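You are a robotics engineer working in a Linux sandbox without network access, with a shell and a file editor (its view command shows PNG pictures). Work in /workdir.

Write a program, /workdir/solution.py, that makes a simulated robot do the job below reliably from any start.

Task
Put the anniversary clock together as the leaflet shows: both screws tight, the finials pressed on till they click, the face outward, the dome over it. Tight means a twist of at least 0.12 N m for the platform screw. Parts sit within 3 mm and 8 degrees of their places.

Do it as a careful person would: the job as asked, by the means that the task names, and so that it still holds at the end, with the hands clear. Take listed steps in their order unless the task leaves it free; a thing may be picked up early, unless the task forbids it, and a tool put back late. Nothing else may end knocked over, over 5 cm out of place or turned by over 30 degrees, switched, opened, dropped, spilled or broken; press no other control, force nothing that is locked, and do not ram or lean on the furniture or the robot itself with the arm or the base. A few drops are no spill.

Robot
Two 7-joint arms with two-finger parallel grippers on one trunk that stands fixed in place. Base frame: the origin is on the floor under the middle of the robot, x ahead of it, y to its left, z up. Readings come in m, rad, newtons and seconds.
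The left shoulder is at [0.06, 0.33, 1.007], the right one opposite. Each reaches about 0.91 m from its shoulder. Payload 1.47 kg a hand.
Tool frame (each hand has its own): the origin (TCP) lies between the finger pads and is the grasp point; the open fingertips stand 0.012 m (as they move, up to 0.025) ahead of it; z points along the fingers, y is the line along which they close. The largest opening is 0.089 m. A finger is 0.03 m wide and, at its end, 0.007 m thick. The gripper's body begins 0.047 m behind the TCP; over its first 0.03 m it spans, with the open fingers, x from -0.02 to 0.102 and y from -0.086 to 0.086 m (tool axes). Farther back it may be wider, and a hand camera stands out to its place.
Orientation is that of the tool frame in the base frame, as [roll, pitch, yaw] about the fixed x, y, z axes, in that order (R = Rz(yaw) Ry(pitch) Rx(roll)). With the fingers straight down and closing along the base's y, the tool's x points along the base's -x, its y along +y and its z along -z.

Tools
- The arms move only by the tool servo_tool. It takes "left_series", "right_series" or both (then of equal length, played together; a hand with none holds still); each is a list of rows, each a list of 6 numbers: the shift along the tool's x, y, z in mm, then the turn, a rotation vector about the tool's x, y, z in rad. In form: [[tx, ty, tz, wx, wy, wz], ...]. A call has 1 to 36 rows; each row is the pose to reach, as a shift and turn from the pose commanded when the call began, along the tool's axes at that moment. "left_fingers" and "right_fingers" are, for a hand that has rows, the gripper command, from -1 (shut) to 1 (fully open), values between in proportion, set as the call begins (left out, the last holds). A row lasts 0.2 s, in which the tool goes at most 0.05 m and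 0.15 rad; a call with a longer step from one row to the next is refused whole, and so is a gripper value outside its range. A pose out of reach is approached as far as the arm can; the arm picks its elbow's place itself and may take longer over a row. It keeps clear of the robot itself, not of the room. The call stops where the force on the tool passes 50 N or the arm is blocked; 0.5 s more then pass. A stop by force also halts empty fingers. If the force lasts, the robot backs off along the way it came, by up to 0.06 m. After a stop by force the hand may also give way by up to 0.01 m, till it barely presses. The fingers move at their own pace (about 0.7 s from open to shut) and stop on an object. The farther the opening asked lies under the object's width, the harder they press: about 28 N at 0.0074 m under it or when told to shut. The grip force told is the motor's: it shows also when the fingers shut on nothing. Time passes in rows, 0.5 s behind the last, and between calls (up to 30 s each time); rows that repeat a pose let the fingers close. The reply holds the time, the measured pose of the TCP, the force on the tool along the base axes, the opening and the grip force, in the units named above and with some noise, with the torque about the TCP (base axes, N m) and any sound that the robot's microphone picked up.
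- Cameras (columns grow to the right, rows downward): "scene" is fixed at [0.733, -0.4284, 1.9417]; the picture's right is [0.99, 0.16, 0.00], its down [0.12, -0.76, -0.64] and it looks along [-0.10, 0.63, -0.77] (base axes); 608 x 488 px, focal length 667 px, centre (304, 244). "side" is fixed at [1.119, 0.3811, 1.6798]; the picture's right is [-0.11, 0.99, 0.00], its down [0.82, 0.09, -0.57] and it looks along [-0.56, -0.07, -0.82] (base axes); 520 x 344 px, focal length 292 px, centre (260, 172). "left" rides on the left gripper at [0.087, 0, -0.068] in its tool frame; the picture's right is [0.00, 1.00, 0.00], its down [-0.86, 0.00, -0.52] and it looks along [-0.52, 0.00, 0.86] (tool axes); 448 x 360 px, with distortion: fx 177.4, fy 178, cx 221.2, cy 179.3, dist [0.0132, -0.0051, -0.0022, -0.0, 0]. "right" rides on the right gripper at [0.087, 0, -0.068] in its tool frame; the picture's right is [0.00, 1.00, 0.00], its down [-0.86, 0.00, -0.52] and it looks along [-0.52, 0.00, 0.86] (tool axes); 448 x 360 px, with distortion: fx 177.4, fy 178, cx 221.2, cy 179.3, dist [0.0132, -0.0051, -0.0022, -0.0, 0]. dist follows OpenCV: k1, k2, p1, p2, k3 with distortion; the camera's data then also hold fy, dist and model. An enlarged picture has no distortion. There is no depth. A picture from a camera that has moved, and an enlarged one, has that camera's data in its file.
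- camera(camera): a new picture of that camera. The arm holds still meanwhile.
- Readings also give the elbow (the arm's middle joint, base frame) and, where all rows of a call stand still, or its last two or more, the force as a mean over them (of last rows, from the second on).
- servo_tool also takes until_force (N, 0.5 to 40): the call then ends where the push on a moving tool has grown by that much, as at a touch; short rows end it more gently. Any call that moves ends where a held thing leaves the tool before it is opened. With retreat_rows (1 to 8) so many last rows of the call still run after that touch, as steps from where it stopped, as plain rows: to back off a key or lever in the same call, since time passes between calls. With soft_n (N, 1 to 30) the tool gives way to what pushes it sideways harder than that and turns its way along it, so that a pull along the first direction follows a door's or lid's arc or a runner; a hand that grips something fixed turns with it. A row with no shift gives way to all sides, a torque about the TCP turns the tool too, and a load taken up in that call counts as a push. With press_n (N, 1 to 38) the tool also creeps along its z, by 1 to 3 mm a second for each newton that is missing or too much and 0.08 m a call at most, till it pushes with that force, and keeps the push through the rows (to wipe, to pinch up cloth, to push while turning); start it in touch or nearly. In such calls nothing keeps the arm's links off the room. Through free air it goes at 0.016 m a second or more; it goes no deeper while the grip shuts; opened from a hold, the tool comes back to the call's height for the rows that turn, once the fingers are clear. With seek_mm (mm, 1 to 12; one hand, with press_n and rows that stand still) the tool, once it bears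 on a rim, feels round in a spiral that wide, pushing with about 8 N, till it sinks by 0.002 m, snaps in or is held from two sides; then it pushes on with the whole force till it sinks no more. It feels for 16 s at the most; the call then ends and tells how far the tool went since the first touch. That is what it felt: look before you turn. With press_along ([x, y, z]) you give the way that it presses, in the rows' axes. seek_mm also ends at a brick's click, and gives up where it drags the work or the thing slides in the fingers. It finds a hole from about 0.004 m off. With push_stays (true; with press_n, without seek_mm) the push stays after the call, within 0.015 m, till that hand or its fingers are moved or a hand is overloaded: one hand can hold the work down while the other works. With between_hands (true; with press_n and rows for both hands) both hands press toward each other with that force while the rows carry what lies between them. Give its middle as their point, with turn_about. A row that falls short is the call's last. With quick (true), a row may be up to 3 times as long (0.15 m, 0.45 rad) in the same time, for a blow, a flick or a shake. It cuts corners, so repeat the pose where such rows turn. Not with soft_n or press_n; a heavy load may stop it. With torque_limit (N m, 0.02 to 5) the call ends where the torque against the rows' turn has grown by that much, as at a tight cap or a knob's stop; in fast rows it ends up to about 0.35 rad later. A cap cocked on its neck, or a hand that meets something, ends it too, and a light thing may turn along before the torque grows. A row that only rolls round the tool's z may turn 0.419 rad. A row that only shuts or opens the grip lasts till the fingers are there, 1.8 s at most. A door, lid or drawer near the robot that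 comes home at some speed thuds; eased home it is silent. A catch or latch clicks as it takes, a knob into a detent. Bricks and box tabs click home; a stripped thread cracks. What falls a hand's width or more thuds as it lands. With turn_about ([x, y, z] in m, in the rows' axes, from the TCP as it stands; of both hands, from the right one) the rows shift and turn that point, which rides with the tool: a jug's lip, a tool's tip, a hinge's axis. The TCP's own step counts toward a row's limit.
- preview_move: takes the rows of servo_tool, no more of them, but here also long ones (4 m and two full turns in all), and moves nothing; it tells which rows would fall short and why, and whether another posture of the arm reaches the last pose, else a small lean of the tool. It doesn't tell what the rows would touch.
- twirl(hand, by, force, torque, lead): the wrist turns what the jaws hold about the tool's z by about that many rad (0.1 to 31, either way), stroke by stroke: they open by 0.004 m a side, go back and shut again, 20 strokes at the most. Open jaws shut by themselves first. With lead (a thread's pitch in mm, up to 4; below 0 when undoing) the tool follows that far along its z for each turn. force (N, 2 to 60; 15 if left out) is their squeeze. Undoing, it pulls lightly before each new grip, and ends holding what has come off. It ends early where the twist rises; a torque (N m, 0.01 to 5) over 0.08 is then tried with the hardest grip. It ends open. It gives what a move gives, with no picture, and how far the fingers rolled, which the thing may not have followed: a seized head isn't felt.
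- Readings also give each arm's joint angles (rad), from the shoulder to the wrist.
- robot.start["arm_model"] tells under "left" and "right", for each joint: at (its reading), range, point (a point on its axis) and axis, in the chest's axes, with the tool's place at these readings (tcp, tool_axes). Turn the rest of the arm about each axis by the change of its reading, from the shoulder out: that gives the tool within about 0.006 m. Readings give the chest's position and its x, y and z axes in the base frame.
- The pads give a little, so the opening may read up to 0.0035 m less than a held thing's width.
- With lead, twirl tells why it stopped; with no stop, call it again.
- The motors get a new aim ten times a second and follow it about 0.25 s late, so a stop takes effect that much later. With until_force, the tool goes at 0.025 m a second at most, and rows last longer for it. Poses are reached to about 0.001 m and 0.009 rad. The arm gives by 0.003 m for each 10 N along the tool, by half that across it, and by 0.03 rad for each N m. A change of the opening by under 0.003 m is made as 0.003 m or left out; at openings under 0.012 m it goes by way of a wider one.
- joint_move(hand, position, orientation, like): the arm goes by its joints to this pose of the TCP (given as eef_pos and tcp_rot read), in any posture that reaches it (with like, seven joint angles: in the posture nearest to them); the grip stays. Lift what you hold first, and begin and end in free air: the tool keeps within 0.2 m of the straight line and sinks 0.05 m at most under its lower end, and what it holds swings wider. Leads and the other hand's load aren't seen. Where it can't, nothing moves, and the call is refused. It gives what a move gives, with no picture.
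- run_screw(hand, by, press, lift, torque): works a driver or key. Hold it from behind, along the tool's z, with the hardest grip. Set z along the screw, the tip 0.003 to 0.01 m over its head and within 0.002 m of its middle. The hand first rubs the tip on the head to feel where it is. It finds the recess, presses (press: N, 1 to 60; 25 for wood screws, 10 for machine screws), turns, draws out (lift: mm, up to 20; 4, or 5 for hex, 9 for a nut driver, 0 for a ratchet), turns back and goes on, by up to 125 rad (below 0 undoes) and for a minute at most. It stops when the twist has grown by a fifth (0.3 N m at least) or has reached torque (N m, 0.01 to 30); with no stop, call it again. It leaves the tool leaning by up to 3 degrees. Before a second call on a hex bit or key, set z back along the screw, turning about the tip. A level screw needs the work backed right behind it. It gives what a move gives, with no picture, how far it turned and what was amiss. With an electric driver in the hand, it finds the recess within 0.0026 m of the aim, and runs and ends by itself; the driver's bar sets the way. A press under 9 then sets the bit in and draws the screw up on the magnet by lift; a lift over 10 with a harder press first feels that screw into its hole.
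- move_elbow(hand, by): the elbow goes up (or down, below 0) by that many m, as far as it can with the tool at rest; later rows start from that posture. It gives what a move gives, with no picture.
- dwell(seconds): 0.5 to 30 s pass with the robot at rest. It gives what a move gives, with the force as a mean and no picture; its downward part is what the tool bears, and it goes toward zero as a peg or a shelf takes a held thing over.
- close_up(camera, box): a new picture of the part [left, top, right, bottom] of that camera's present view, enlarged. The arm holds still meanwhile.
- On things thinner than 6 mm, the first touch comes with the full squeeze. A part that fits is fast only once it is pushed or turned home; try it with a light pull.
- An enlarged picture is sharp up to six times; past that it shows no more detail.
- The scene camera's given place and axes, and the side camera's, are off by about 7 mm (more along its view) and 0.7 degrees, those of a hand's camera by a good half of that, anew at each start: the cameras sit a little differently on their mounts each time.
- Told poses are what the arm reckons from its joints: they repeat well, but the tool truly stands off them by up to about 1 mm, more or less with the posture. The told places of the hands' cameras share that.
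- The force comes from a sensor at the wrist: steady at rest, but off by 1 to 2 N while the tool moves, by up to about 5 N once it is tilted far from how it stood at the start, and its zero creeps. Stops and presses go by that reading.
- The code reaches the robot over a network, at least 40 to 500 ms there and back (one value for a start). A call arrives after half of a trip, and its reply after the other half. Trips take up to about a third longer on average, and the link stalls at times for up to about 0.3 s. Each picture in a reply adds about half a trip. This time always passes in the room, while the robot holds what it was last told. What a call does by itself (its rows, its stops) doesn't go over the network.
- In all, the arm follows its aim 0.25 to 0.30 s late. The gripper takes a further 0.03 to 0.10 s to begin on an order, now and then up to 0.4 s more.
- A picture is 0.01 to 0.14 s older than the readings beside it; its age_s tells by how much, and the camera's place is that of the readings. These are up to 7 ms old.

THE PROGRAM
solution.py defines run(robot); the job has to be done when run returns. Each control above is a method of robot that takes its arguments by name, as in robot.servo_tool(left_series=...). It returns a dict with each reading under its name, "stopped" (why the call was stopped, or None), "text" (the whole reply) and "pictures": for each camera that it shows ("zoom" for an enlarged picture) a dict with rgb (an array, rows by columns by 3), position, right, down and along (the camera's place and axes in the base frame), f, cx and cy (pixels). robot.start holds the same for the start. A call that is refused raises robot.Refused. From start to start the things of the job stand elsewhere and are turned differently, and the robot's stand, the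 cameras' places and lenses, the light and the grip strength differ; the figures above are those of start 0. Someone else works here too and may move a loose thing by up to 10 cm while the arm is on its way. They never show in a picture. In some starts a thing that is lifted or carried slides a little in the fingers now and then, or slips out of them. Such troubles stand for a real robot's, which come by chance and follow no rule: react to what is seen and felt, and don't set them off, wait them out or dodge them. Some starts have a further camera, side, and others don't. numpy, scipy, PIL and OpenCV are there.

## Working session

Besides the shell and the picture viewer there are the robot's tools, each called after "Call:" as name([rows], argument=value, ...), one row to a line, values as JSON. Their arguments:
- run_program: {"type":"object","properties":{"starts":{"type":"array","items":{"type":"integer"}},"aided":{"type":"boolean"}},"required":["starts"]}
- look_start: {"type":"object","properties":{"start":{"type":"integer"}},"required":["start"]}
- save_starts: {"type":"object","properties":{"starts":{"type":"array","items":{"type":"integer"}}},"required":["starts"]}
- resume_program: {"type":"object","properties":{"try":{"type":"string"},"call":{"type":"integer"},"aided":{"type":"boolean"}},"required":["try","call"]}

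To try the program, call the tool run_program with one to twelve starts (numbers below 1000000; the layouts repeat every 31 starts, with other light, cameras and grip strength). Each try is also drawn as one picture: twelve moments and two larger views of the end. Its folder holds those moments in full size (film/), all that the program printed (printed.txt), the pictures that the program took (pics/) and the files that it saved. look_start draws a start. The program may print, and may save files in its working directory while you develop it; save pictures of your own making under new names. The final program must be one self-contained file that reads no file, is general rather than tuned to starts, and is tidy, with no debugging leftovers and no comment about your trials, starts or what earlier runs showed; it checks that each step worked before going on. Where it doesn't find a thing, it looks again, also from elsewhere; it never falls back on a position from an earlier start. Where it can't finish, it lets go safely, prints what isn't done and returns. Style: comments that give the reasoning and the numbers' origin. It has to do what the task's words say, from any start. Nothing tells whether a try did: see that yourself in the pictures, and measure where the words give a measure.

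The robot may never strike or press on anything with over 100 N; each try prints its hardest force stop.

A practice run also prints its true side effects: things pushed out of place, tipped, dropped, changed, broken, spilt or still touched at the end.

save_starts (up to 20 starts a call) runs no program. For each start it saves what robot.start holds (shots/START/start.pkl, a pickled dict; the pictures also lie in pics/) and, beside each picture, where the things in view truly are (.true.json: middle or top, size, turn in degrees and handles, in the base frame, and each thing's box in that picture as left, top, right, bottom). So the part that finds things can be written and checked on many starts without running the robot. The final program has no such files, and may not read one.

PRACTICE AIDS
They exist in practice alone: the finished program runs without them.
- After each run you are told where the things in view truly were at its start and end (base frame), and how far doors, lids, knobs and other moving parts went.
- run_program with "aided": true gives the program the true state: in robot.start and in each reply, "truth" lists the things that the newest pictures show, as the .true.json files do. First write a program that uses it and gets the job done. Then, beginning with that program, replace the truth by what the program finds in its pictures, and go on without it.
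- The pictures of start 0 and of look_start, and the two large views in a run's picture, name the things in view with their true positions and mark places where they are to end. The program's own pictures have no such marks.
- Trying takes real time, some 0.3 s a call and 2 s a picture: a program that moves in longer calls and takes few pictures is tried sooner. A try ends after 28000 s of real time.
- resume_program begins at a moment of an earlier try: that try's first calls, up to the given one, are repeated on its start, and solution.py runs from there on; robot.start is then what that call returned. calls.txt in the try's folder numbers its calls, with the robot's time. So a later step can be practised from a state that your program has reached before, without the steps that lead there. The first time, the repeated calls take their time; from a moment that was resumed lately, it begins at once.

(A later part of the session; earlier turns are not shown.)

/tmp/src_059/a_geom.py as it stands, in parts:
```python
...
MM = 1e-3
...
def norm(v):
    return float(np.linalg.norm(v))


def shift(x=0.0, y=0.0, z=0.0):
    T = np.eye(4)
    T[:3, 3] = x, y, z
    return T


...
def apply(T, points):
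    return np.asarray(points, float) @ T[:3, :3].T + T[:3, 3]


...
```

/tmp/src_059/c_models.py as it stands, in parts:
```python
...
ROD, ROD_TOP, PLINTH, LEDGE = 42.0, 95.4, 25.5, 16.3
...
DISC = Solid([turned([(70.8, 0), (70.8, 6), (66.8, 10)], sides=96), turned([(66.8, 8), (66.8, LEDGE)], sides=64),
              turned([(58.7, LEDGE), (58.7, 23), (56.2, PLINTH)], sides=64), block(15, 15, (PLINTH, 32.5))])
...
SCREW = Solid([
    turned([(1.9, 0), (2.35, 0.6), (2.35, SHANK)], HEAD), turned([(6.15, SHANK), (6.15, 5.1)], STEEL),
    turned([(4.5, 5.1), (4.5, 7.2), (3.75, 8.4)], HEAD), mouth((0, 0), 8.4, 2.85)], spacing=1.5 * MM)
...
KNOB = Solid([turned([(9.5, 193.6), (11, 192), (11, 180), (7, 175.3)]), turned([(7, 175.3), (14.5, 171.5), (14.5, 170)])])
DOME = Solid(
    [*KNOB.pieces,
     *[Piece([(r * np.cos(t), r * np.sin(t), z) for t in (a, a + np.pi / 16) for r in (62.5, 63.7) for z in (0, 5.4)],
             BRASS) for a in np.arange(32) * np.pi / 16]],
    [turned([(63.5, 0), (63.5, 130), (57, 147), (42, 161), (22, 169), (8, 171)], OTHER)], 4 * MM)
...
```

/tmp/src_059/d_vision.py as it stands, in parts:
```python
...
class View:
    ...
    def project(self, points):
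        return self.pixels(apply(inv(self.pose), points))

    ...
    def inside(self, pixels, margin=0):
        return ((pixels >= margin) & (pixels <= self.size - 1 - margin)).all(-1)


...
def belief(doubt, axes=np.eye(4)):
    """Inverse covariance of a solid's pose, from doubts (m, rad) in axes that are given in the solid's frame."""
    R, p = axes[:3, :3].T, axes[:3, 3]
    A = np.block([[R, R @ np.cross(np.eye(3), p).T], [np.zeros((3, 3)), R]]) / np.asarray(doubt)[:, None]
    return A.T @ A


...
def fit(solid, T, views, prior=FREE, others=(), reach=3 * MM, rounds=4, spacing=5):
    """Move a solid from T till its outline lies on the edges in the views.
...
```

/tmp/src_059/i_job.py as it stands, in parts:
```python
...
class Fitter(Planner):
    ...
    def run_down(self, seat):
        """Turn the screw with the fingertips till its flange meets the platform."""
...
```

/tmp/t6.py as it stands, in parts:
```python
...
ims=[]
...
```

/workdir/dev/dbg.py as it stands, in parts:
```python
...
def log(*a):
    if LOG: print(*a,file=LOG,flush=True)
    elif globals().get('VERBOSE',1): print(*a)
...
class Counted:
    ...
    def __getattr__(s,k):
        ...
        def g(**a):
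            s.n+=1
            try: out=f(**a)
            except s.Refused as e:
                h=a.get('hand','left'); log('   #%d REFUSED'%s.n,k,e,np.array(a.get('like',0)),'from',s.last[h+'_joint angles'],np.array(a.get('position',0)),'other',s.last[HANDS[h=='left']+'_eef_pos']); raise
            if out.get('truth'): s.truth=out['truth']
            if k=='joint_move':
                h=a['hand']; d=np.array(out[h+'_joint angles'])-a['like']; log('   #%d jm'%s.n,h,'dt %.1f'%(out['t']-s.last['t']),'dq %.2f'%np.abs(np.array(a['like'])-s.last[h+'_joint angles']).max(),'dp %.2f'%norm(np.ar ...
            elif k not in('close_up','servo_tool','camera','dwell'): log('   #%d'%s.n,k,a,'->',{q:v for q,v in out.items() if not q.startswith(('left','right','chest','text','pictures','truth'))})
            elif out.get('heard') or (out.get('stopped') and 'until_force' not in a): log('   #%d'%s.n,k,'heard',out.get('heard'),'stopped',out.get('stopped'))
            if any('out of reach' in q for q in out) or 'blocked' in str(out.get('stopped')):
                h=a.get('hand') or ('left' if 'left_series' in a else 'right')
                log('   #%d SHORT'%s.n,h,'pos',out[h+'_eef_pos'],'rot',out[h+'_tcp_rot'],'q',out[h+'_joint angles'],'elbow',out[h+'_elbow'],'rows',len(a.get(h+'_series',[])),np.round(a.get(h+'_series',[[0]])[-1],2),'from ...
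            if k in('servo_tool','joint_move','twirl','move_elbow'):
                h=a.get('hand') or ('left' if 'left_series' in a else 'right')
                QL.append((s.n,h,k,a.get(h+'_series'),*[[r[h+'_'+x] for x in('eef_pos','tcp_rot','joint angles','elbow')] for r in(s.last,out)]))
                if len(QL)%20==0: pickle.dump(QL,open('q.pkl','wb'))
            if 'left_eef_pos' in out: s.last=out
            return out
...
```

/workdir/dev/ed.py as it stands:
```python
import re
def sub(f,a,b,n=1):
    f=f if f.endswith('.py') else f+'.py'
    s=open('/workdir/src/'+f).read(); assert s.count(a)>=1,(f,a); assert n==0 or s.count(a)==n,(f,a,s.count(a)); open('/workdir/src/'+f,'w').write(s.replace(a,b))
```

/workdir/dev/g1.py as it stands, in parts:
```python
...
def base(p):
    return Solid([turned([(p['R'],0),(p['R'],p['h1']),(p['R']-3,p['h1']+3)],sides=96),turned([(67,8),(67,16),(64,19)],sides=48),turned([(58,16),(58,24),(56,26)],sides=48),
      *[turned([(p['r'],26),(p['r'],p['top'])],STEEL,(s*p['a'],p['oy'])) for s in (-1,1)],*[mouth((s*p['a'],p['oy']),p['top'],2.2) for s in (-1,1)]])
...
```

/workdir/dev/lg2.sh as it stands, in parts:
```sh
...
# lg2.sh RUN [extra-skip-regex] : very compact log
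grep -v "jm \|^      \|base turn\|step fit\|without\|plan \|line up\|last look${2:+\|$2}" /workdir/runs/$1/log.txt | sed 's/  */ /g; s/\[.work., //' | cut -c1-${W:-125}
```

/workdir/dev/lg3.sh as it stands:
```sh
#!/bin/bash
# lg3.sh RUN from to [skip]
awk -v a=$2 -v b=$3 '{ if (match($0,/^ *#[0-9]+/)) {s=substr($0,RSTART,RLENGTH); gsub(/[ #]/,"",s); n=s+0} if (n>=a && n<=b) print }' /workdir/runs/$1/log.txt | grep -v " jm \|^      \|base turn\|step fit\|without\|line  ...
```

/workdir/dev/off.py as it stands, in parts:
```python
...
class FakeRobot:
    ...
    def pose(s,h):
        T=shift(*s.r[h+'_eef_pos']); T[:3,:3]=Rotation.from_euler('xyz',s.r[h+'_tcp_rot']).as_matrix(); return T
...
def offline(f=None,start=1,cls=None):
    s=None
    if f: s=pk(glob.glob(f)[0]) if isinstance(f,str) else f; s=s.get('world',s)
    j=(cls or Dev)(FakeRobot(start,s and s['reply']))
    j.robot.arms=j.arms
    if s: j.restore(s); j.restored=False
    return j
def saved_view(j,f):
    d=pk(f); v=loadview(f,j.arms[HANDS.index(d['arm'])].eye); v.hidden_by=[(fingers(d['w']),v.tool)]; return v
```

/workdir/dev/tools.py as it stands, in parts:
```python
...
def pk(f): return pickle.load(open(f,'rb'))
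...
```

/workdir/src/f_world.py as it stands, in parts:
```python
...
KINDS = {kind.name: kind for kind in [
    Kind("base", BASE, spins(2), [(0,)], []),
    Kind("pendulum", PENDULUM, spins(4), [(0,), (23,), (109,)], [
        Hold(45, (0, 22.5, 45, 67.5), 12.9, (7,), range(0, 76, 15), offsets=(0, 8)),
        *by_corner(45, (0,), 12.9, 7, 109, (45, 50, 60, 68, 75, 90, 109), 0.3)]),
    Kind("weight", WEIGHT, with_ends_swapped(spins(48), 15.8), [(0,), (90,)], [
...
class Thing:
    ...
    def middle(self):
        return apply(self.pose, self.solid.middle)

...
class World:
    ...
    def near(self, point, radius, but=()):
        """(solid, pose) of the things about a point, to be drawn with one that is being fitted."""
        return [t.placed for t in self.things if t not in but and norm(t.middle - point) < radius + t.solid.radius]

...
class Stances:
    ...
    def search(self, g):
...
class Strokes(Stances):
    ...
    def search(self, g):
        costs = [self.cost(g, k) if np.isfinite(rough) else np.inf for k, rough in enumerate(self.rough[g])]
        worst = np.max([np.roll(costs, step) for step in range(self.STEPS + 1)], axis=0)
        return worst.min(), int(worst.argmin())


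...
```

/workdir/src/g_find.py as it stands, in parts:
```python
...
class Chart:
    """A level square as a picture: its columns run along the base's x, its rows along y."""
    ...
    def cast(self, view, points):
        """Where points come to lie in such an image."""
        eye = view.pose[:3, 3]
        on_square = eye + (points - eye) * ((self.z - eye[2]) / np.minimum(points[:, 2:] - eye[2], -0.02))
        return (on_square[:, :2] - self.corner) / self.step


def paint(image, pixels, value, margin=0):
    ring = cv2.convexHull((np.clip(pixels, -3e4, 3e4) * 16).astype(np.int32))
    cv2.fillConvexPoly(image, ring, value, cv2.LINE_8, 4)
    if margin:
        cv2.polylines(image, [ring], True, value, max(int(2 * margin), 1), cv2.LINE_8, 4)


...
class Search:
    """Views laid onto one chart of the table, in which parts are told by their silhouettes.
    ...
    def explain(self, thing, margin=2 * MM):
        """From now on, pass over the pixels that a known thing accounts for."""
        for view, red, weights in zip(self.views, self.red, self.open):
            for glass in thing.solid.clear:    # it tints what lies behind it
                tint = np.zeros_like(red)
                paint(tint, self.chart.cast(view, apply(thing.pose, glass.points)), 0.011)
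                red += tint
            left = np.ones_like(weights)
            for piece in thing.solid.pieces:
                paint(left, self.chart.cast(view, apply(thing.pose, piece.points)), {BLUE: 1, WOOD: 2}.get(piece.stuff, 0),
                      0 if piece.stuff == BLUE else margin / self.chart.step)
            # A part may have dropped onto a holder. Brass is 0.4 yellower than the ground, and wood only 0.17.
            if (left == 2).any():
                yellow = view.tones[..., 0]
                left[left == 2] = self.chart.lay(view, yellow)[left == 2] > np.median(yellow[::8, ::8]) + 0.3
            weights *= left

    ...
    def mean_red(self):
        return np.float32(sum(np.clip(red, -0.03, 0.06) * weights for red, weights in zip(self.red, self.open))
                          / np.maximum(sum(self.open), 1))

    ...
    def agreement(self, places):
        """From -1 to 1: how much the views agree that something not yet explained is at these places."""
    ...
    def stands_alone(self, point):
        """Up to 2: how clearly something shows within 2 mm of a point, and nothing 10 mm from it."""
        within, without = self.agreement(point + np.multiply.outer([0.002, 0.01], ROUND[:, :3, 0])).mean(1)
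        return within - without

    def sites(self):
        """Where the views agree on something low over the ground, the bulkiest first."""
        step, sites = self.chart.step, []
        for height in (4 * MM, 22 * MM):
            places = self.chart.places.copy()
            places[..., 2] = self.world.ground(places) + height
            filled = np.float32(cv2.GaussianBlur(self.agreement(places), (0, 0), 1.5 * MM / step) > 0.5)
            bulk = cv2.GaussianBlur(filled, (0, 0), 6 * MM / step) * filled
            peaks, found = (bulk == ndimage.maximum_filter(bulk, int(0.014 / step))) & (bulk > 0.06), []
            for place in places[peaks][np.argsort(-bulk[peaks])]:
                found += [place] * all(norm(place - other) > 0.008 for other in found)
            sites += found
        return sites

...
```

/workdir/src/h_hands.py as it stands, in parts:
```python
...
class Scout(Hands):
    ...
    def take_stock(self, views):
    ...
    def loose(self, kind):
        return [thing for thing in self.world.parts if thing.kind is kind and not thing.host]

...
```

```bash
cd /workdir; for s in 35 38 43 8; do echo == $s; W=150 dev/lg3.sh 059_start$s 0 2000 "zzzz" | grep -B4 TROUBLE | grep -v "^--"; done; for s in 34 35 38 43 8 9; do echo == $s; W=150 dev/lg3.sh 059_start$s 0 2000 "zzzz" | grep -A20 "plan dome" | grep "in hand\|host\|confirm\|lowered"| tail -6; done
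```

```text
== 35
#764 on seat screw [660.2 134.4 833.3] tilt 4.7 0.6964 [ 0.73 -0.33 -2.37 19.21 -81.75 0.07]
#764 step run down screw 1
#769 platform at True 0.6484 0.0176 [-1. 0.7 2.3]
#771 head 0.0 [-0.33 -0.17 4.14] [-1. 0.7 1.5]
TROUBLE the screw does not stand in its hole 'run_down']
#844 survey table 0.7403 
#859 plan screw left 1.2907 None inf staged None
#867 examine screw [660.6 134.5 833.4] tilt 8.6 0.4055
#871 examine screw [660.4 134.3 833.4] tilt 5.7 0.3731
TROUBLE the screw is not where it was 'bring', 'take', 'examine']
== 38
#418 mark bit [645.8 156.9 835.4] tilt 0.1 0.8478 [0.09 0.3 0. ] 0.8446
#418 plan screw left 1.2861 right 13.3209 staged [ -16.13 0. 22.24 0. 1745.33 0. ]
#429 examine screw [ 856.7 -415.2 743.7] tilt 46.0 0.0
#434 examine screw [ 856.7 -415.2 743.7] tilt 46.0 0.0
TROUBLE the screw is not where it was 'bring', 'take', 'examine']
#603 twirled the twist at the wrist rose to the torque asked for 0.0148 [-0.34 0.36 0.88] 1.0356
#605 plan screw left 1.2887 None inf staged None
#616 examine screw [ 984.4 -259.2 743.9] tilt 45.9 0.0
#620 examine screw [ 984.4 -259.2 743.9] tilt 45.9 0.0
TROUBLE the screw is not where it was 'bring', 'take', 'examine']
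#697 survey table 0.7396 
#711 plan screw left 1.2876 None inf staged None
#722 examine screw [ 955.8 -250.3 743.8] tilt 45.9 0.0
#726 examine screw [ 955.8 -250.3 743.8] tilt 45.9 0.0
TROUBLE the screw is not where it was 'bring', 'take', 'examine']
== 43
#167 confirm pendulum [655.7 71. 797. ] tilt 0.1 0.7 [-0.16 0.43 0.35 1.85 0.61 0.74]
#167 plan weight right 0.6706 left 6.5754 staged [ 3.6 0. 19.49 0. 1570.8 0. ]
#176 examine weight [542.7 490.5 749.2] tilt 89.1 0.065
#180 examine weight [539. 498.6 749. ] tilt 86.0 0.0613
TROUBLE the weight is not where it was 'bring', 'take', 'examine']
#596 host base [655.1 72.7 788.2] tilt 0.1 0.9421 [-1.19 -0.02 0.16 0.06 0.09 -0.01]
#598 mark bit [667.8 32.3 835.8] tilt 0.1 0.9344 [-0.53 -0.49 -0. ] 0.8225
#600 stood True [-0.27 -0.26 4.03] [ 0.8 0.4 -0.3]
#602 step run down screw 2
TROUBLE no free way for the hand 'run_down', 'travel', 'cross_over']
== 8
#842 confirm movement [637. 110.2 856.5] tilt 0.3 0.9116 [ 0.33 0.4 -0.07 3.64 -4.66 5.03]
#842 plan finial left 0.1869 right 2.6089 direct [ -21.5 0. 20.91 0. 1570.8 0. ]
#851 examine finial [ 735.1 -269.7 754.2] tilt 84.8 0.2527
#854 examine finial [ 735. -269.5 754.3] tilt 86.4 0.2155
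TROUBLE the finial is not where it was 'bring', 'take', 'examine']
== 34
#1075 in hand dome [ 603.2 35.9 1015.6] tilt 0.6 0.963 [-0.25 -0.03 -0.3 2.99 -0.57 1.73]
#1077 host base [603.4 35.8 788.2] tilt 0.2 0.9744 [-0.56 -0.71 -0.03 -0. 0. -0. ]
#1085 in hand dome [604.2 35.7 874.9] tilt 0.2 0.9259 [-0.2 0. -0.28 0.09 -1.58 0.05]
#1091 lowered True [-0.25 0.24 0.98] [-1. 0.3 -2.3]
#1095 confirm dome [602.6 36.5 852.1] tilt 0.4 1.0 [-0.18 -0.38 -1.42 8.6 5.51 -0. ]
== 35
#1528 in hand dome [ 665.9 174. 1016.7] tilt 0.4 0.6875 [-0.14 0. -0.02 1.03 -0.71 1.03]
#1530 host base [667.8 175. 788.5] tilt 0.0 0.9859 [ 0.65 -0.46 -0.02 -0. 0. -0. ]
#1538 in hand dome [668.1 174.2 875.3] tilt 0.5 0.8824 [-0.07 0. -0. -0.39 7.37 -0.39]
#1544 lowered True [0.14 0.38 0.53] [-0.7 1.6 -0.3]
#1548 confirm dome [667.6 176.1 851.7] tilt 0.6 0.8333 [ 0.02 -0.12 -2.23 9.59 4.47 0. ]
== 38
#1385 in hand dome [ 654.1 116.3 1014.8] tilt 0.3 0.8378 [-0.17 0. -0.28 -1.04 0.59 -1.04]
#1387 host base [651. 119.7 787.7] tilt 0.2 0.9041 [1.12 1.54 0.03 0.01 0. 0. ]
#1395 in hand dome [649.9 119.3 874.3] tilt 0.9 0.963 [ -0.18 -0.02 0.31 0.06 -19.67 0.06]
#1399 lowered True [0.7 0.18 0.62] [ 0.4 0.8 -2.1]
#1402 confirm dome [652.5 119.8 851.6] tilt 0.5 1.0 [ -1.49 0.1 -1.44 -10.2 0.97 0. ]
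== 43
#1128 in hand dome [ 651.3 72.2 1015.7] tilt 0.4 0.8571 [-0.06 -0.01 0.29 0.58 4.87 0.34]
#1130 host base [651.9 73. 788.2] tilt 0.1 0.9688 [ 0.49 0.99 0.01 -0. 0. -0. ]
#1138 in hand dome [649.6 70.6 874.8] tilt 1.7 0.8214 [ -0.05 0.01 0.43 -3.34 -27.23 -1.94]
#1144 lowered True [-0.38 0.31 10.07] [ 0.3 0.7 -2.6]
#1145 lowered True [0.32 0.01 0.87] [ 0.4 1.2 -1. ]
#1149 confirm dome [651.6 72.8 852.2] tilt 0.1 0.8919 [ 0.3 0.14 -1.41 0.73 -0.07 0. ]
== 8
#1136 in hand dome [ 641.1 110.9 1013.8] tilt 0.4 0.9655 [0.04 0.02 0.39 2.88 3.3 1.67]
#1138 host base [640.7 111.1 787.3] tilt 0.2 0.9386 [ 0.02 -0.36 0.01 0. 0. 0. ]
#1145 in hand dome [636.7 110.9 873.6] tilt 2.2 0.8519 [ -0.02 0.07 0.54 -5.23 -35.76 -3.04]
#1148 lowered True [-0.23 -0.19 10.17] [-0.8 -0.1 -2.3]
#1149 lowered True [0.67 0.41 8.27] [-0.7 -0.1 -3.7]
#1154 confirm dome [640.3 111.4 851.4] tilt 0.1 0.975 [ 0.47 -0.25 -1.26 0.81 -2.4 0. ]
== 9
#1287 in hand dome [ 653.8 73.3 1015.2] tilt 0.7 1.0 [-0.33 0.01 -0.78 0.59 12.82 0.34]
#1289 host base [651.2 74.2 787.9] tilt 0.2 0.9906 [ 0. 0.8 -0.01 0. 0. 0. ]
#1297 in hand dome [649.1 72.3 873.5] tilt 2.1 0.9643 [ -0.27 0.03 -0.87 -2.48 -19.44 -1.44]
#1303 lowered True [ 0.19 0.11 11.27] [0.9 0.5 0.6]
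#1304 lowered True [-0.01 0.01 10.47] [0.8 0.3 1. ]
#1309 confirm dome [650.4 73.4 852. ] tilt 0.3 0.9737 [ 0.5 -0.08 -1.3 -3.86 7.23 0. ]
```

```bash
cd /workdir; cat > /tmp/b1.py <<'E'
exec(open('/workdir/dev/off.py').read())
import re
VERBOSE=0; ims=[]
for f in sorted(glob.glob('/workdir/runs/05[789]_start*/n*_confirm_dome0.pkl')):
    d=pk(f); st=int(re.search(r'start(\d+)',f).group(1))%31
    j=offline(d,st); v=saved_view(j,f); s=[t for t in j.world.parts if t.solid is DOME][0]
    T0=j.base.pose@shift(z=LEDGE*MM); others=j.world.near(s.middle,.15,[s])
    K,sk=fit(KNOB,T0,[v],belief([.003,.003,2e-4,1e-4,1e-4,1e-3]),others,3*MM)
    K2,sk2=fit(KNOB,T0,[v],belief([.003,.003,.003,1e-4,1e-4,1e-3]),others,3*MM)
    B,sb=fit(DISC,j.base.pose,[v],belief([.002,.002,2e-4,1e-4,1e-4,1e-3]),[t.placed for t in j.world.parts if t.host],2*MM)
    print(f[14:-24],'knob',((K-T0)[:2,3]*1000).round(1),'%.2f'%sk,'free z',((K2-T0)[:3,3]*1000).round(1),'base',((B-j.base.pose)[:2,3]*1000).round(1),'%.2f'%sb,'cam',((v.pose-K)[:3,3]*1000).round(0))
    if '059' in f: ims.append(overlay2(v,[(KNOB,K),(DISC,B)]))
cv2.imwrite('/tmp/a.png',np.vstack([np.hstack(ims[:3]),np.hstack(ims[3:6])]))
E
OMP_NUM_THREADS=1 python /tmp/b1.py
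```

```text
057_start0 knob [-0.6 -0.4] 0.81 free z [-0.5 -0.5 -5.2] base [-0.5 -1.3] 0.75 cam [  3.   4. 350.]
057_start10 knob [1.2 0.9] 0.95 free z [ 0.8  0.6 -2.8] base [-0.5 -0.4] 0.57 cam [ 24.  22. 338.]
057_start17 knob [-0.3  0.5] 0.97 free z [-0.7  0.2 -2.7] base [0.6 1. ] 0.54 cam [ 30.  18. 341.]
058_start1 knob [-0.6 -3.4] 0.75 free z [-1.8 -1.4 -4.4] base [-1.4 -0. ] 0.81 cam [ 55. -32. 335.]
058_start2 knob [ 0.5 -0. ] 0.90 free z [ 0.5 -0.4 -4.5] base [ 1.4 -0.8] 0.70 cam [  5.   7. 342.]
058_start6 knob [ 0.1 -1.3] 0.84 free z [-0.4 -1.6 -4.8] base [-2.5 -0.9] 0.16 cam [ 25.  14. 353.]
059_start34 knob [-1.5  1.2] 1.00 free z [-1.9  1.1 -2.3] base [0.3 0.5] 0.31 cam [ 29.  12. 341.]
059_start35 knob [-0.2  1.8] 0.81 free z [-0.5  1.9 -4.9] base [-2.6  2. ] 0.41 cam [  6.  -2. 352.]
059_start38 knob [ 2.2 -0.5] 1.00 free z [ 2.2 -0.5 -4.4] base [-0.3 -3.9] 0.28 cam [ -1.   1. 348.]
059_start43 knob [-0. -0.] 0.88 free z [-0.4 -0.3 -2.7] base [-1.3  0.1] 0.37 cam [ 27.  14. 344.]
059_start8 knob [0.3 0.3] 0.90 free z [-0.1  0.5 -3. ] base [-4.   0.4] 0.36 cam [ 25.  -7. 333.]
059_start9 knob [-1.  -1.5] 0.97 free z [-1.4 -1.7 -3.2] base [-1.2 -0. ] 0.47 cam [ 23.  13. 354.]
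```

View /tmp/a.png

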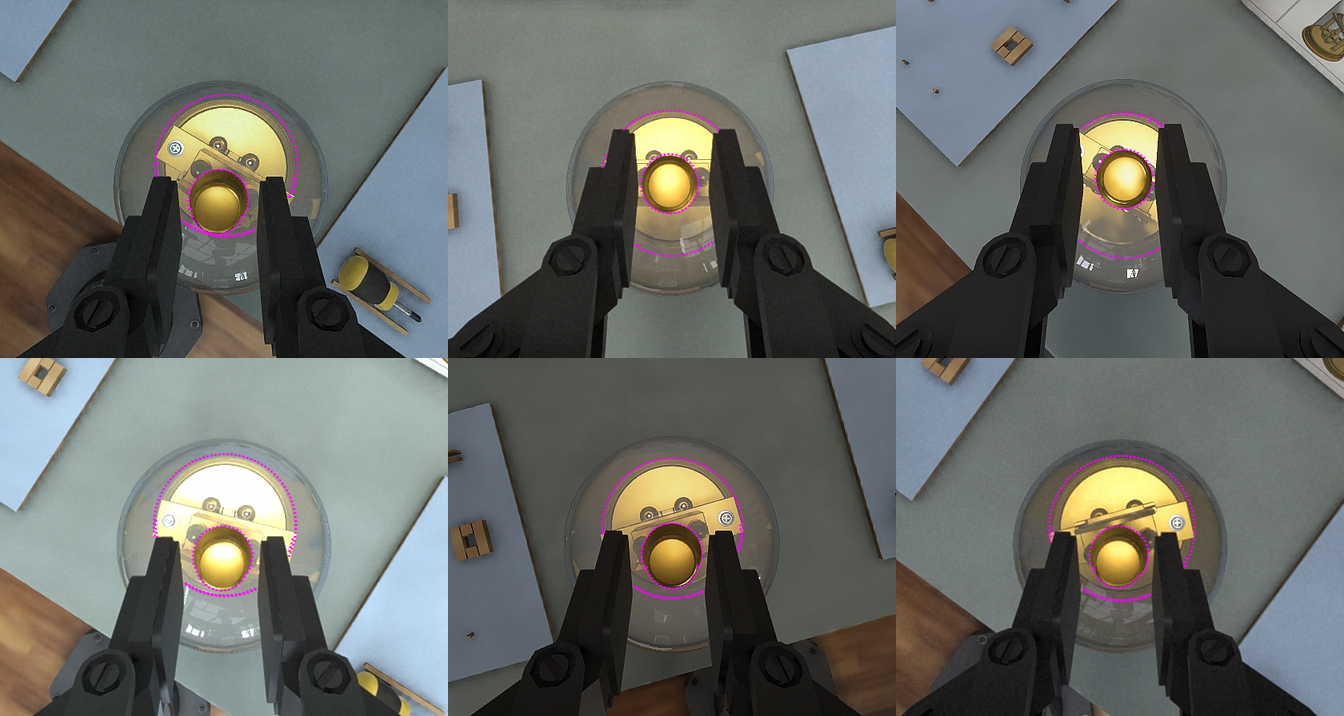

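```bash
cd /workdir; for s in 35 38; do echo == $s; grep "survey table\|^      screw \|examine screw\|on seat\|TROUBLE\|grip screw\|set down\|stood" runs/059_start$s/log.txt | sed 's/  */ /g' | cut -c1-90; done; cat > /tmp/b2.py <<'E'
exec(open('/workdir/dev/off.py').read())
j=offline('/workdir/runs/059_start43/s0602*',12)
for a in j.arms: print(a.name,a.pose[:3,3],a.pose[:3,2],a.joints if hasattr(a,'joints') else '')
import traceback
try: j.run_down(j.screws[1])
except Exception: print(traceback.format_exc()[-600:])
E
OMP_NUM_THREADS=1 python /tmp/b2.py; sed -n 312,362p src/f_world.py
```

```text
== 35
#92 t=59 survey table 0.7401 
 screw [592. 27. 745.] t47 
 screw [ 669. -245. 752.] t45 
#381 t=507 set down True [-0. 0.07 0.44]
#416 t=559 set down True [0.15 0.13 0.52]
#473 t=629 examine screw [ 670.1 -246.1 752.4] tilt 0.0 0.8734
#480 t=644 grip screw 0.0123 0.0124 [-0.15 -0.25 -0.09 1.61 -1.97 2. ]
#488 t=656 set down True [ 0.24 -0.13 -0.53]
#498 t=668 examine screw [590.4 27.4 743.5] tilt 46.8 0.8667
#507 t=700 grip screw 0.012 0.0124 [ 0.45 -0.03 0.31 1.33 -1.37 1.73]
#513 t=711 set down False [ 0.46 -0.58 -2.11]
#590 t=755 survey table 0.7403 
 screw [599. -3. 752.] t45 
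#670 t=820 survey table 0.7403 
 screw [598. -4. 753.] t47 
#692 t=857 on seat screw [659.8 133.8 833.6] tilt 9.8 0.4459 [ -0.09 0.72 -1.92 169.07 -24
#699 t=864 on seat screw [676.3 216. 833.7] tilt 8.7 0.4533 [ 0.14 1.04 -1.76 87.34 -125.1
#709 t=874 examine screw [598.2 -4.3 752.5] tilt 0.0 0.9174
#717 t=888 grip screw 0.0123 0.0124 [ 0.21 -0.36 -0.39 -1.6 -3.01 -0. ]
#731 t=902 stood True [0.02 0.3 2.94] [-1.8 0.7 1. ]
#764 t=1058 on seat screw [660.2 134.4 833.3] tilt 4.7 0.6964 [ 0.73 -0.33 -2.37 19.21 -81
TROUBLE the screw does not stand in its hole ['work', 'run_down']
#844 t=1130 survey table 0.7403 
 screw [660. 134. 836.] t0
#867 t=1177 examine screw [660.6 134.5 833.4] tilt 8.6 0.4055
#871 t=1181 examine screw [660.4 134.3 833.4] tilt 5.7 0.3731
TROUBLE the screw is not where it was ['work', 'bring', 'take', 'examine']
#945 t=1252 survey table 0.7403 
 screw [643. 464. 753.] t0 
#969 t=1295 examine screw [643.9 463.4 752.1] tilt 47.0 0.7586
#976 t=1315 grip screw 0.0123 0.0124 [ 0.29 0.12 -0.41 -1.8 -0.22 -1.29]
#983 t=1325 set down True [ 0.08 -0.33 -0.29]
#993 t=1337 examine screw [644.4 463.3 752.6] tilt 46.7 0.8239
#1000 t=1354 grip screw 0.0123 0.0124 [-0.31 -0.41 -0.45 0.3 -0.16 2.33]
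#1008 t=1368 set down True [0.47 0.01 1.09]
#1019 t=1381 examine screw [645.2 463.5 752.9] tilt 0.0 0.8605
#1025 t=1393 grip screw 0.0123 0.0124 [-0.04 -0.19 -0.44 1.63 -1.96 -0.2 ]
#1040 t=1414 stood True [ 0.12 -0.33 3.44] [-1.7 0.9 1.4]
#1072 t=1573 examine screwdriver [553.5 -54.3 760.7] tilt 82.6 0.8339
#1080 t=1586 grip screwdriver 0.0288 0.0304 [-0.49 -0.26 -0.01 -1.73 2.62 -1.94]
#1088 t=1603 grip screwdriver 0.0346 0.0313 [ 0.55 0.56 -1.27 -4.11 0.92 -1.59]
#1210 t=1795 grip screwdriver 0.0288 0.0296 [-0.22 0.06 0.18 -2.1 0.99 -1.66]
#1220 t=1810 set down True [0.28 0.52 0.39]
#1285 t=1922 set down True [ 0.17 0.17 -0.63]
#1311 t=1978 set down True [-0.01 0.32 -0.26]
== 38
#101 t=89 survey table 0.7394 
 screw [ 757. -149. 751.] t47 
 screw [ 857. -415. 744.] t46 
#429 t=656 examine screw [ 856.7 -415.2 743.7] tilt 46.0 0.0
#434 t=665 examine screw [ 856.7 -415.2 743.7] tilt 46.0 0.0
TROUBLE the screw is not where it was ['work', 'bring', 'take', 'examine']
#510 t=736 survey table 0.7396 
 screw [ 984. -259. 744.] t46 
 screw [ 757. -148. 751.] t45 
#536 t=793 examine screw [ 757.4 -149.2 752.5] tilt 0.0 0.8292
#544 t=810 grip screw 0.0123 0.0126 [-0.22 0.16 0.1 -3.59 -1.99 -0.2 ]
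#550 t=821 set down True [0.71 0.05 0.62]
#562 t=838 examine screw [580.3 -26.3 744.2] tilt 0.0 0.9227
#569 t=852 grip screw 0.0123 0.0126 [-0.34 0.13 0.12 -5.56 2.03 1.79]
#583 t=869 stood True [-0.37 0.38 3.57] [-1. 0.7 -0.5]
#616 t=1032 examine screw [ 984.4 -259.2 743.9] tilt 45.9 0.0
#620 t=1042 examine screw [ 984.4 -259.2 743.9] tilt 45.9 0.0
TROUBLE the screw is not where it was ['work', 'bring', 'take', 'examine']
#697 t=1120 survey table 0.7396 
 screw [ 956. -250. 744.] t46 
#722 t=1180 examine screw [ 955.8 -250.3 743.8] tilt 45.9 0.0
#726 t=1191 examine screw [ 955.8 -250.3 743.8] tilt 45.9 0.0
TROUBLE the screw is not where it was ['work', 'bring', 'take', 'examine']
#803 t=1273 survey table 0.7396 
 screw [ 921. -376. 744.] t46 
#883 t=1384 survey table 0.7396 
 screw [ 586. -104. 744.] t48 
#913 t=1457 examine screw [ 587. -105. 744.3] tilt 45.3 0.7841
#921 t=1476 grip screw 0.0123 0.0126 [ 0.41 -0.4 -0.03 -0.77 -2.41 -1.32]
#929 t=1492 set down True [ 0.2 -0.09 0.43]
#942 t=1512 examine screw [579.6 -25.8 743.8] tilt 0.0 0.9375
#949 t=1528 grip screw 0.0123 0.0126 [ 0.22 -0.05 -0.29 3.61 -3.97 -4.19]
#961 t=1544 stood True [0.16 0.05 3.42] [0.1 0.3 0.1]
#993 t=1705 examine screwdriver [ 582.7 -190.2 761. ] tilt 82.6 0.8026
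#1001 t=1721 grip screwdriver 0.0288 0.0303 [ 0.07 0.36 0.15 -0.83 0.26 4.02]
#1011 t=1743 grip screwdriver 0.0346 0.0311 [-0.49 -0.09 0.92 5.34 -3.68 -3.37]
#1105 t=1904 grip screwdriver 0.0288 0.0303 [-0.58 -0.16 -0.17 3.64 2.63 -1.6 ]
#1115 t=1923 set down True [ 0.09 -0.02 -0.8 ]
#1180 t=2041 set down True [0.04 0. 0.41]
left [0.44 0.45 1.21] [ 0.  0. -1.] 
right [0.66 0.03 0.9 ] [ 0.  0. -1.] 
"/tmp/b2.py", line 5, in <module>
    try: j.run_down(j.screws[1])
         ~~~~~~~~~~^^^^^^^^^^^^^
  File "/workdir/src/i_job.py", line 593, in run_down
    self.travel(arm, tool(0.03, 0.018), tool(0.012, 0.018), opening=0.018)
    ~~~~~~~~~~~^^^^^^^^^^^^^^^^^^^^^^^^^^^^^^^^^^^^^^^^^^^^^^^^^^^^^^^^^^^
  File "/workdir/src/h_hands.py", line 48, in travel
    self.cross_over(arm, goal, *then, opening=opening)
    ~~~~~~~~~~~~~~~^^^^^^^^^^^^^^^^^^^^^^^^^^^^^^^^^^^
  File "/workdir/src/h_hands.py", line 30, in cross_over
    raise NoWay("no free way for the hand")
NoWay: no free way for the hand


    Rows never set the elbow right again, and can leave the wrist flipped over; so the hand only goes up and
    down by rows, and crosses by the joints into a posture of our choice.
    Returns the stations up, the postures across and the stations down; None if there is no way.
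    """
    # A hand that starts far out to the side shows that there is room there.
    room.half_width -= min(room.wall_gap(arm.pose, hand_shape(round(opening, 3))[1]), 0)
    ends = (arm.pose, arm.reading("joint angles")), (goal, arm.posture(goal))
    at_ends = [room.free(arm, T, opening) - 2 * MM for T, _ in ends]

    def lifted(T, height, back):
        out = T.copy()
        out[:3, 3] += back * unit((arm.shoulder - T[:3, 3]) * [1, 1, 0])
        out[2, 3] = max(out[2, 3], height)
        return out

    def follow(end, A, B, joints):
        for share in np.linspace(0, 1, int(norm(A[:3, 3] - B[:3, 3]) / 0.015 + 1.99))[1:]:
            T = A + (B - A) * share
            wanted = min(ample, at_ends[end] + 0.15 * norm((T - ends[end][0])[:2, 3]))
            if joints is not None:
                joints = arm.solve(T, joints) if room.free(arm, T, opening) > wanted else None
            if joints is None or not elbow_clear(joints):
                return None
            if (np.abs(joints) > np.maximum(np.abs(ends[end][1]), ELBOW_ASIDE) + 0.25)[[2, 4]].any():    # a roll runs away
                return None
        return joints

    def elbow_clear(joints):
        return room.elbow_gap(arm, arm.chain(joints)[1][3]) > min(room.elbow_gap(arm, arm.reading("elbow")), 0) - 0.02

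    @functools.cache
    def leg(end, height, back):
        """From an end up to that height: straight up while the arm reaches, then back toward the shoulder."""
        T, joints = ends[end]
        top = lifted(T, height, back)
        for share in (1, 0.6, 0.3, 0) if back else (1,):
            knee = lifted(T, T[2, 3] + share * (height - T[2, 3]), 0)
            reached = follow(end, knee, top, follow(end, T, knee, joints))
            if reached is not None:
                return [B for A, B in ((T, knee), (knee, top)) if not np.allclose(A, B)], reached
        return None

    def crossing(a, b, splits=2):
        """Postures that lead from a to b. The joints move evenly, so the tool sags on a long swing; that one is split."""
        A, B = arm.chain(a)[0], arm.chain(b)[0]
        n = int(norm(A[:3, 3] - B[:3, 3]) / 0.02 + np.abs(a - b).max() / 0.12) + 2
        for share in sorted(np.arange(1, n) / n, key=lambda share: abs(share - 0.5)):
            T = arm.chain(a + (b - a) * share)[0]
            # Well within what joint_move allows, so that it takes this plain way.
            if T[2, 3] < min(A[2, 3], B[2, 3]) - 0.03 or norm((T - A - (B - A) * share)[:3, 3]) > 0.12:
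```

```bash
cd /workdir; cat > /tmp/b3.py <<'E'
exec(open('/workdir/dev/off.py').read())
rows=[]
for r,st,n,p in (('059_start35',4,'n0670',(643.9,463.4,752)),('059_start38',7,'n0697',(587,-105,744)),('059_start38',7,'n0101',(587,-105,744)),('059_start38',7,'n0697',(956,-250,744)),('059_start38',7,'n0101',(857,-415,744)),('059_start38',7,'n0803',(921,-376,744))):
    fs=sorted(glob.glob('/workdir/runs/%s/%s_pan*.pkl'%(r,n))); j=offline(pk(fs[0]),st); p=np.array(p)*MM; out=[]
    vs=sorted((saved_view(j,f) for f in fs),key=lambda v:norm(v.pose[:3,3]-p))
    for v in vs:
        uv=v.project(p[None])[0]
        if v.inside(uv[None],25)[0]:
            x,y=uv.astype(int); c=v.rgb[y-25:y+25,x-25:x+25,::-1]; t=v.tones[y-25:y+25,x-25:x+25,2]-v.eye.table_red
            im=cv2.resize(np.hstack([c,cv2.applyColorMap(np.uint8(np.clip((t+.04)/.14,0,1)*255),cv2.COLORMAP_TURBO)]),None,fx=2.6,fy=2.6)
            cv2.putText(im,'%.2f %.1f'%(norm(v.pose[:3,3]-p),norm(v.pose[:3,3]-p)/(v.pose[2,3]-p[2])),(2,12),0,.45,(255,0,255)); out.append(im)
    rows.append(np.hstack((out+[np.zeros((130,260,3),np.uint8)]*5)[:5]))
cv2.imwrite('/tmp/a.png',np.vstack(rows))
E
OMP_NUM_THREADS=1 python /tmp/b3.py
```

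```text
(no output)
```

View /tmp/a.png

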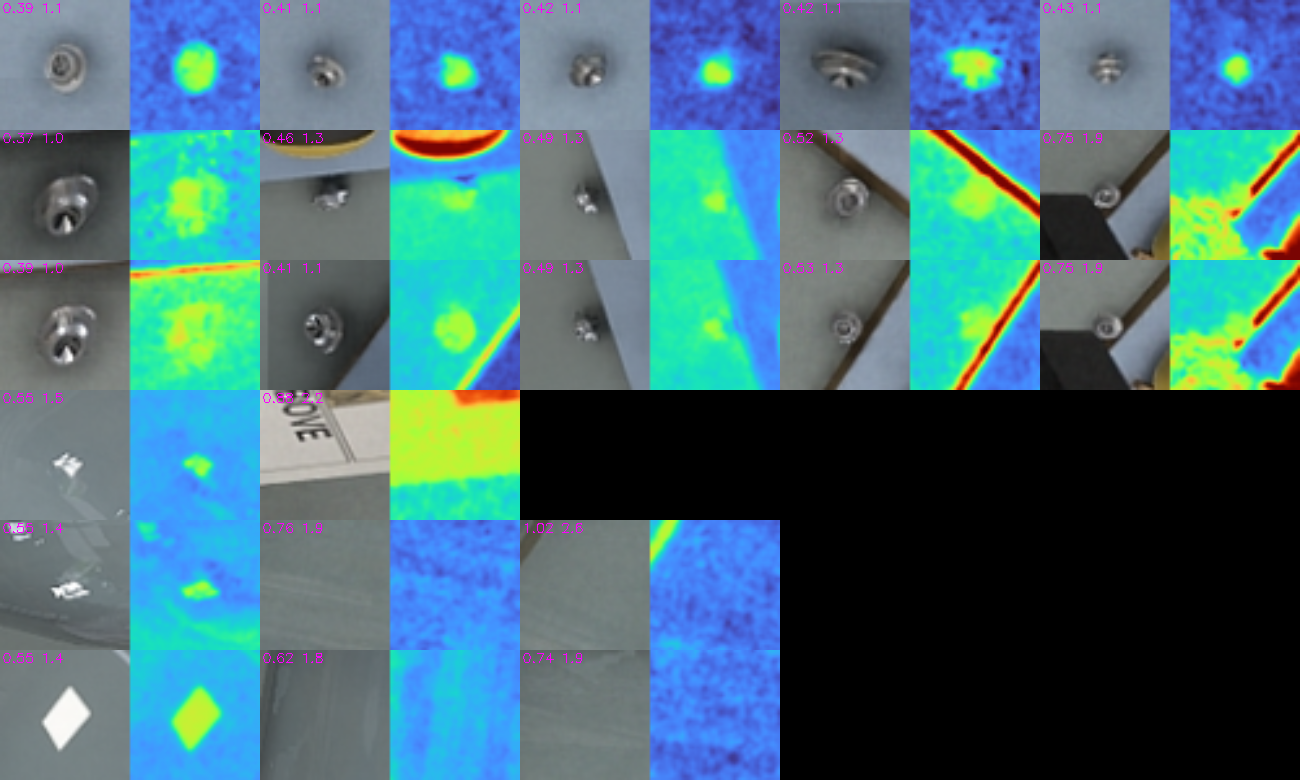

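```bash
cd /workdir; cat > /tmp/b4.py <<'E'
exec(open('/workdir/dev/off.py').read())
VERBOSE=0
_id=Search.identify
def ident(s,site,kinds):
    t=_id(s,site,kinds)
    if norm(site[:2]-P[:2])<.02: print('  site',(site*1000).round(0),'alone %.2f'%s.stands_alone(site),t and (t.kind.name,(t.middle*1000).round(0),round(t.share,2)))
    return t
Search.identify=ident
_s=Search.sites
def sites(s):
    global S; S=s
    o=_s(s); print('  n sites',len(o),'agree',s.agreement(P+Chart([0,0,0],2*MM,MM).places).mean(),[ (round(float(cv2.remap(r,np.float32(s.chart.cast(v,P[None]))[None],None,1)[0,0]),3),round(float(cv2.remap(w,np.float32(s.chart.cast(v,P[None]))[None],None,1)[0,0]),1)) for v,r,w in zip(s.views,s.red,s.open)]); return o
Search.sites=sites
for r,st,n,p in (('059_start35',4,'n0670',(643.9,463.4,752)),('059_start38',7,'n0697',(587,-105,744))):
    fs=sorted(glob.glob('/workdir/runs/%s/%s_pan*.pkl'%(r,n))); j=offline(pk(fs[0]),st); P=np.array(p)*MM; print(r)
    j.world.parts=[t for t in j.world.parts if t.host or t.solid is not SCREW]
    j.take_stock([saved_view(j,f) for f in fs]); print([(t.kind.name,(t.middle*1000).round(0),round(t.share,2)) for t in j.world.parts if not t.host and (t.solid is SCREW or norm(t.middle-P)<.05)])
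E
OMP_NUM_THREADS=1 python /tmp/b4.py | cut -c1-260
```

```text
059_start35
  n sites 141 agree 0.82475615 [(0.03, 1.0), (0.033, 1.0), (0.031, 1.0), (0.038, 1.0), (0.038, 1.0), (0.025, 1.0), (0.034, 0.0), (0.016, 0.0), (0.038, 0.0), (0.016, 0.0), (0.009, 0.0), (0.03, 1.0)]
  n sites 12 agree 0.82475615 [(0.03, 1.0), (0.033, 1.0), (0.031, 1.0), (0.038, 1.0), (0.038, 1.0), (0.025, 1.0), (0.034, 0.0), (0.016, 0.0), (0.038, 0.0), (0.016, 0.0), (0.009, 0.0), (0.03, 1.0)]
[('screw', array([598.,  -4., 753.]), 0.65)]
059_start38
  n sites 95 agree 0.5864561 [(0.026, 1.0), (0.021, 1.0), (0.037, 1.0), (0.029, 1.0), (0.006, 0.0), (0.025, 0.0)]
  n sites 12 agree 0.5864561 [(0.026, 1.0), (0.021, 1.0), (0.037, 1.0), (0.029, 1.0), (0.006, 0.0), (0.025, 0.0)]
[('screw', array([ 956., -250.,  744.]), 0.56)]
```

```bash
cd /workdir; cat > /tmp/e.py <<'E'
exec(open('/workdir/dev/ed.py').read())
sub('g_find','''            for glass in thing.solid.clear:    # it tints what lies behind it
                tint = np.zeros_like(red)
                paint(tint, self.chart.cast(view, apply(thing.pose, glass.points)), 0.011)
                red += tint
''','''            for glass in thing.solid.clear:    # it tints what lies behind it, and its glints pass for steel
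                behind = np.zeros_like(red)
                paint(behind, self.chart.cast(view, apply(thing.pose, glass.points)), 1)
                red += 0.011 * behind
                weights *= 1 - 0.6 * behind
''')
sub('g_find','(0, 0), 1.5 * MM / step) > 0.5)','(0, 0), 1.5 * MM / step) > 0.35)')
sub('g_find','& (bulk > 0.06), []','& (bulk > 0.04), []')
E
python /tmp/e.py; cat > dev/t14.py <<'E'
# screws found in saved surveys against where they were later gripped
exec(open('/workdir/dev/off.py').read())
import re,sys,time
VERBOSE=0
cases=[]
for r in sorted(glob.glob('/workdir/runs/05[789]_start*')):
    fs=sorted(glob.glob(r+'/n*_pan0.pkl'))
    if fs: cases.append((r,os.path.basename(fs[0])[:5]))
cases+=[('/workdir/runs/059_start35',n) for n in('n0590','n0844')]+[('/workdir/runs/059_start38',n) for n in('n0510','n0697','n0803')]+[('/workdir/runs/058_start3',n) for n in('n0777','n0969')]+[('/workdir/runs/059_start36',n) for n in('n0268','n0645')]
good={}
for r in glob.glob('/workdir/runs/05[4-9]_start*'):
    st=int(re.search(r'start(\d+)',r).group(1))%31
    for m in re.finditer(r'examine screw \[(.*?)\] tilt \S+ (\S+)',open(r+'/log.txt').read()):
        if float(m.group(2))>.6: good.setdefault(st,[]).append(np.array(m.group(1).split(),float)*MM)
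KINDS['screw'].count=9
for r,n in cases[int(sys.argv[1])::int(sys.argv[2])]:
    st=int(re.search(r'start(\d+)',r).group(1))%31
    fs=sorted(glob.glob('%s/%s_pan*.pkl'%(r,n)))[:6]; j=offline(pk(fs[0]),st)
    j.world.parts=[t for t in j.world.parts if t.host or t.solid is not SCREW]; t0=time.time()
    j.take_stock([saved_view(j,f) for f in fs])
    print(r[14:].replace('start',''),n,'other',sum(t.solid is not SCREW for t in j.world.parts),'on',sum(t.solid is SCREW and bool(t.host) for t in j.world.parts),*['%s%.2f'%('+' if any(norm(t.middle-g)<.007 for g in good.get(st,[])) else 'F(%d,%d)'%tuple(t.middle[:2]*1000),t.share) for t in j.loose(KINDS['screw'])],'%.0fs'%(time.time()-t0),flush=True)
E
export OMP_NUM_THREADS=1 OPENBLAS_NUM_THREADS=1; (python dev/t14.py 0 2 > /tmp/o0 2>&1 & python dev/t14.py 1 2 > /tmp/o1 2>&1; wait); sort /tmp/o0 /tmp/o1
```

```text
057_0 n0101 other 15 on 0 +0.58 +0.65 15s
057_1 n0096 other 15 on 0 +0.69 +0.70 17s
057_10 n0104 other 15 on 0 +0.53 +0.54 15s
057_12 n0093 other 15 on 0 +0.69 +0.78 16s
057_17 n0088 other 15 on 0 +0.60 +0.51 14s
057_2 n0108 other 15 on 0 +0.88 +0.60 16s
057_3 n0106 other 15 on 0 +0.74 +0.47 14s
057_5 n0101 other 15 on 0 +0.66 +0.64 14s
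058_1 n0106 other 15 on 0 +0.73 +0.67 15s
058_12 n0105 other 15 on 0 +0.74 +0.78 15s
058_2 n0101 other 15 on 0 +0.59 +0.65 17s
058_3 n0081 other 15 on 0 +0.79 +0.64 14s
058_3 n0777 other 15 on 1 +0.72 7s
058_3 n0969 other 15 on 1 +0.69 8s
058_4 n0104 other 15 on 0 +0.55 +0.59 47s
058_5 n0100 other 15 on 0 +0.69 +0.69 14s
058_6 n0107 other 15 on 0 +0.62 +0.63 15s
058_7 n0097 other 15 on 0 +0.49 +0.60 15s
059_11 n0090 other 15 on 0 F(546,-269)0.81 F(747,-71)0.57 18s
059_34 n0103 other 15 on 0 +0.63 +0.69 15s
059_35 n0092 other 15 on 0 +0.57 F(675,243)0.46 23s
059_35 n0590 other 15 on 0 +0.61 +0.54 14s
059_35 n0844 other 15 on 1 +0.56 15s
059_36 n0101 other 15 on 0 +0.60 +0.56 16s
059_36 n0268 other 14 on 0 +0.64 +0.67 13s
059_36 n0645 other 15 on 0 +0.64 +0.60 12s
059_38 n0101 other 15 on 0 +0.63 +0.62 15s
059_38 n0510 other 15 on 0 +0.60 +0.43 9s
059_38 n0697 other 15 on 1 +0.46 7s
059_38 n0803 other 14 on 1 F(931,245)0.39 F(956,228)0.36 F(886,-74)0.36 F(996,-7)0.53 F(994,6)0.36 F(1006,-26)0.41 F(957,173)0.37 F(1073,-123)0.36 125s
059_43 n0105 other 15 on 0 +0.76 +0.67 18s
059_8 n0107 other 15 on 0 +0.62 +0.58 14s
059_9 n0107 other 15 on 0 +0.78 +0.78 14s
```

```bash
cd /workdir; cat > /tmp/b4.py <<'E'
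exec(open('/workdir/dev/off.py').read())
VERBOSE=0
_id=Search.identify
def ident(s,site,kinds):
    t=_id(s,site,kinds)
    if norm(site[:2]-P[:2])<.02 and len(kinds)>1: print('  site',(site*1000).round(0),'alone %.2f'%s.stands_alone(site),t and (t.kind.name,(t.middle*1000).round(0),round(t.share,2)))
    return t
Search.identify=ident
_s=Search.sites
def sites(s):
    global S; S=s
    o=_s(s); print('  n sites',len(o),'agree %.2f'%s.agreement(P+Chart([0,0,0],2*MM,MM).places).mean(),[ (round(float(cv2.remap(r,np.float32(s.chart.cast(v,P[None]))[None],None,1)[0,0]),3),round(float(cv2.remap(w,np.float32(s.chart.cast(v,P[None]))[None],None,1)[0,0]),1)) for v,r,w in zip(s.views,s.red,s.open)]); return o
Search.sites=sites
out=[]
for r,st,n,p in (('059_start35',4,'n0092',(670,-246,752)),('059_start36',5,'n0268',(683,309,764)),('059_start38',7,'n0803',(587,-105,744))):
    fs=sorted(glob.glob('/workdir/runs/%s/%s_pan*.pkl'%(r,n))); j=offline(pk(fs[0]),st); P=np.array(p)*MM; print(r)
    j.world.parts=[t for t in j.world.parts if t.host or t.solid is not SCREW]
    if st==7: Search.identify=lambda s,site,kinds: _id(s,site,kinds) if len(kinds)==1 else None
    j.take_stock([saved_view(j,f) for f in fs])
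    m=S.mean_red(); im=cv2.applyColorMap(np.uint8(np.clip((m+.04)/.1,0,1)*255),cv2.COLORMAP_TURBO)*(sum(S.open)>0)[...,None]
    cv2.polylines(im,[np.int32((j.world.top-S.chart.corner)/S.chart.step)],True,(255,255,255)); out.append(im[:,200:650])
cv2.imwrite('/tmp/a.png',np.hstack(out))
E
OMP_NUM_THREADS=1 python /tmp/b4.py | cut -c1-200
```

```text
059_start35
  n sites 155 agree 0.94 [(0.0, 0.0), (0.009, 0.0), (0.009, 0.0), (0.009, 0.0), (0.041, 1.0), (0.033, 0.3)]
  n sites 45 agree 0.94 [(0.0, 0.0), (0.009, 0.0), (0.009, 0.0), (0.009, 0.0), (0.041, 1.0), (0.033, 0.3)]
059_start36
  n sites 170 agree 1.00 [(0.219, 1.0), (0.124, 0.8), (0.209, 0.5), (0.125, 0.8), (0.137, 0.0), (0.015, 0.0)]
  n sites 32 agree 1.00 [(0.219, 1.0), (0.124, 0.8), (0.209, 0.5), (0.125, 0.8), (0.137, 0.0), (0.015, 0.0)]
  site [681. 312. 752.] alone 0.75 ('finial', array([684., 309., 770.]), 0.61)
059_start38
  n sites 274 agree 0.00 [(0.036, 0.0), (0.036, 0.0), (0.039, 0.0), (0.029, 0.0), (0.006, 0.0), (0.027, 0.0)]
  n sites 134 agree 0.00 [(0.036, 0.0), (0.036, 0.0), (0.039, 0.0), (0.029, 0.0), (0.006, 0.0), (0.027, 0.0)]
```

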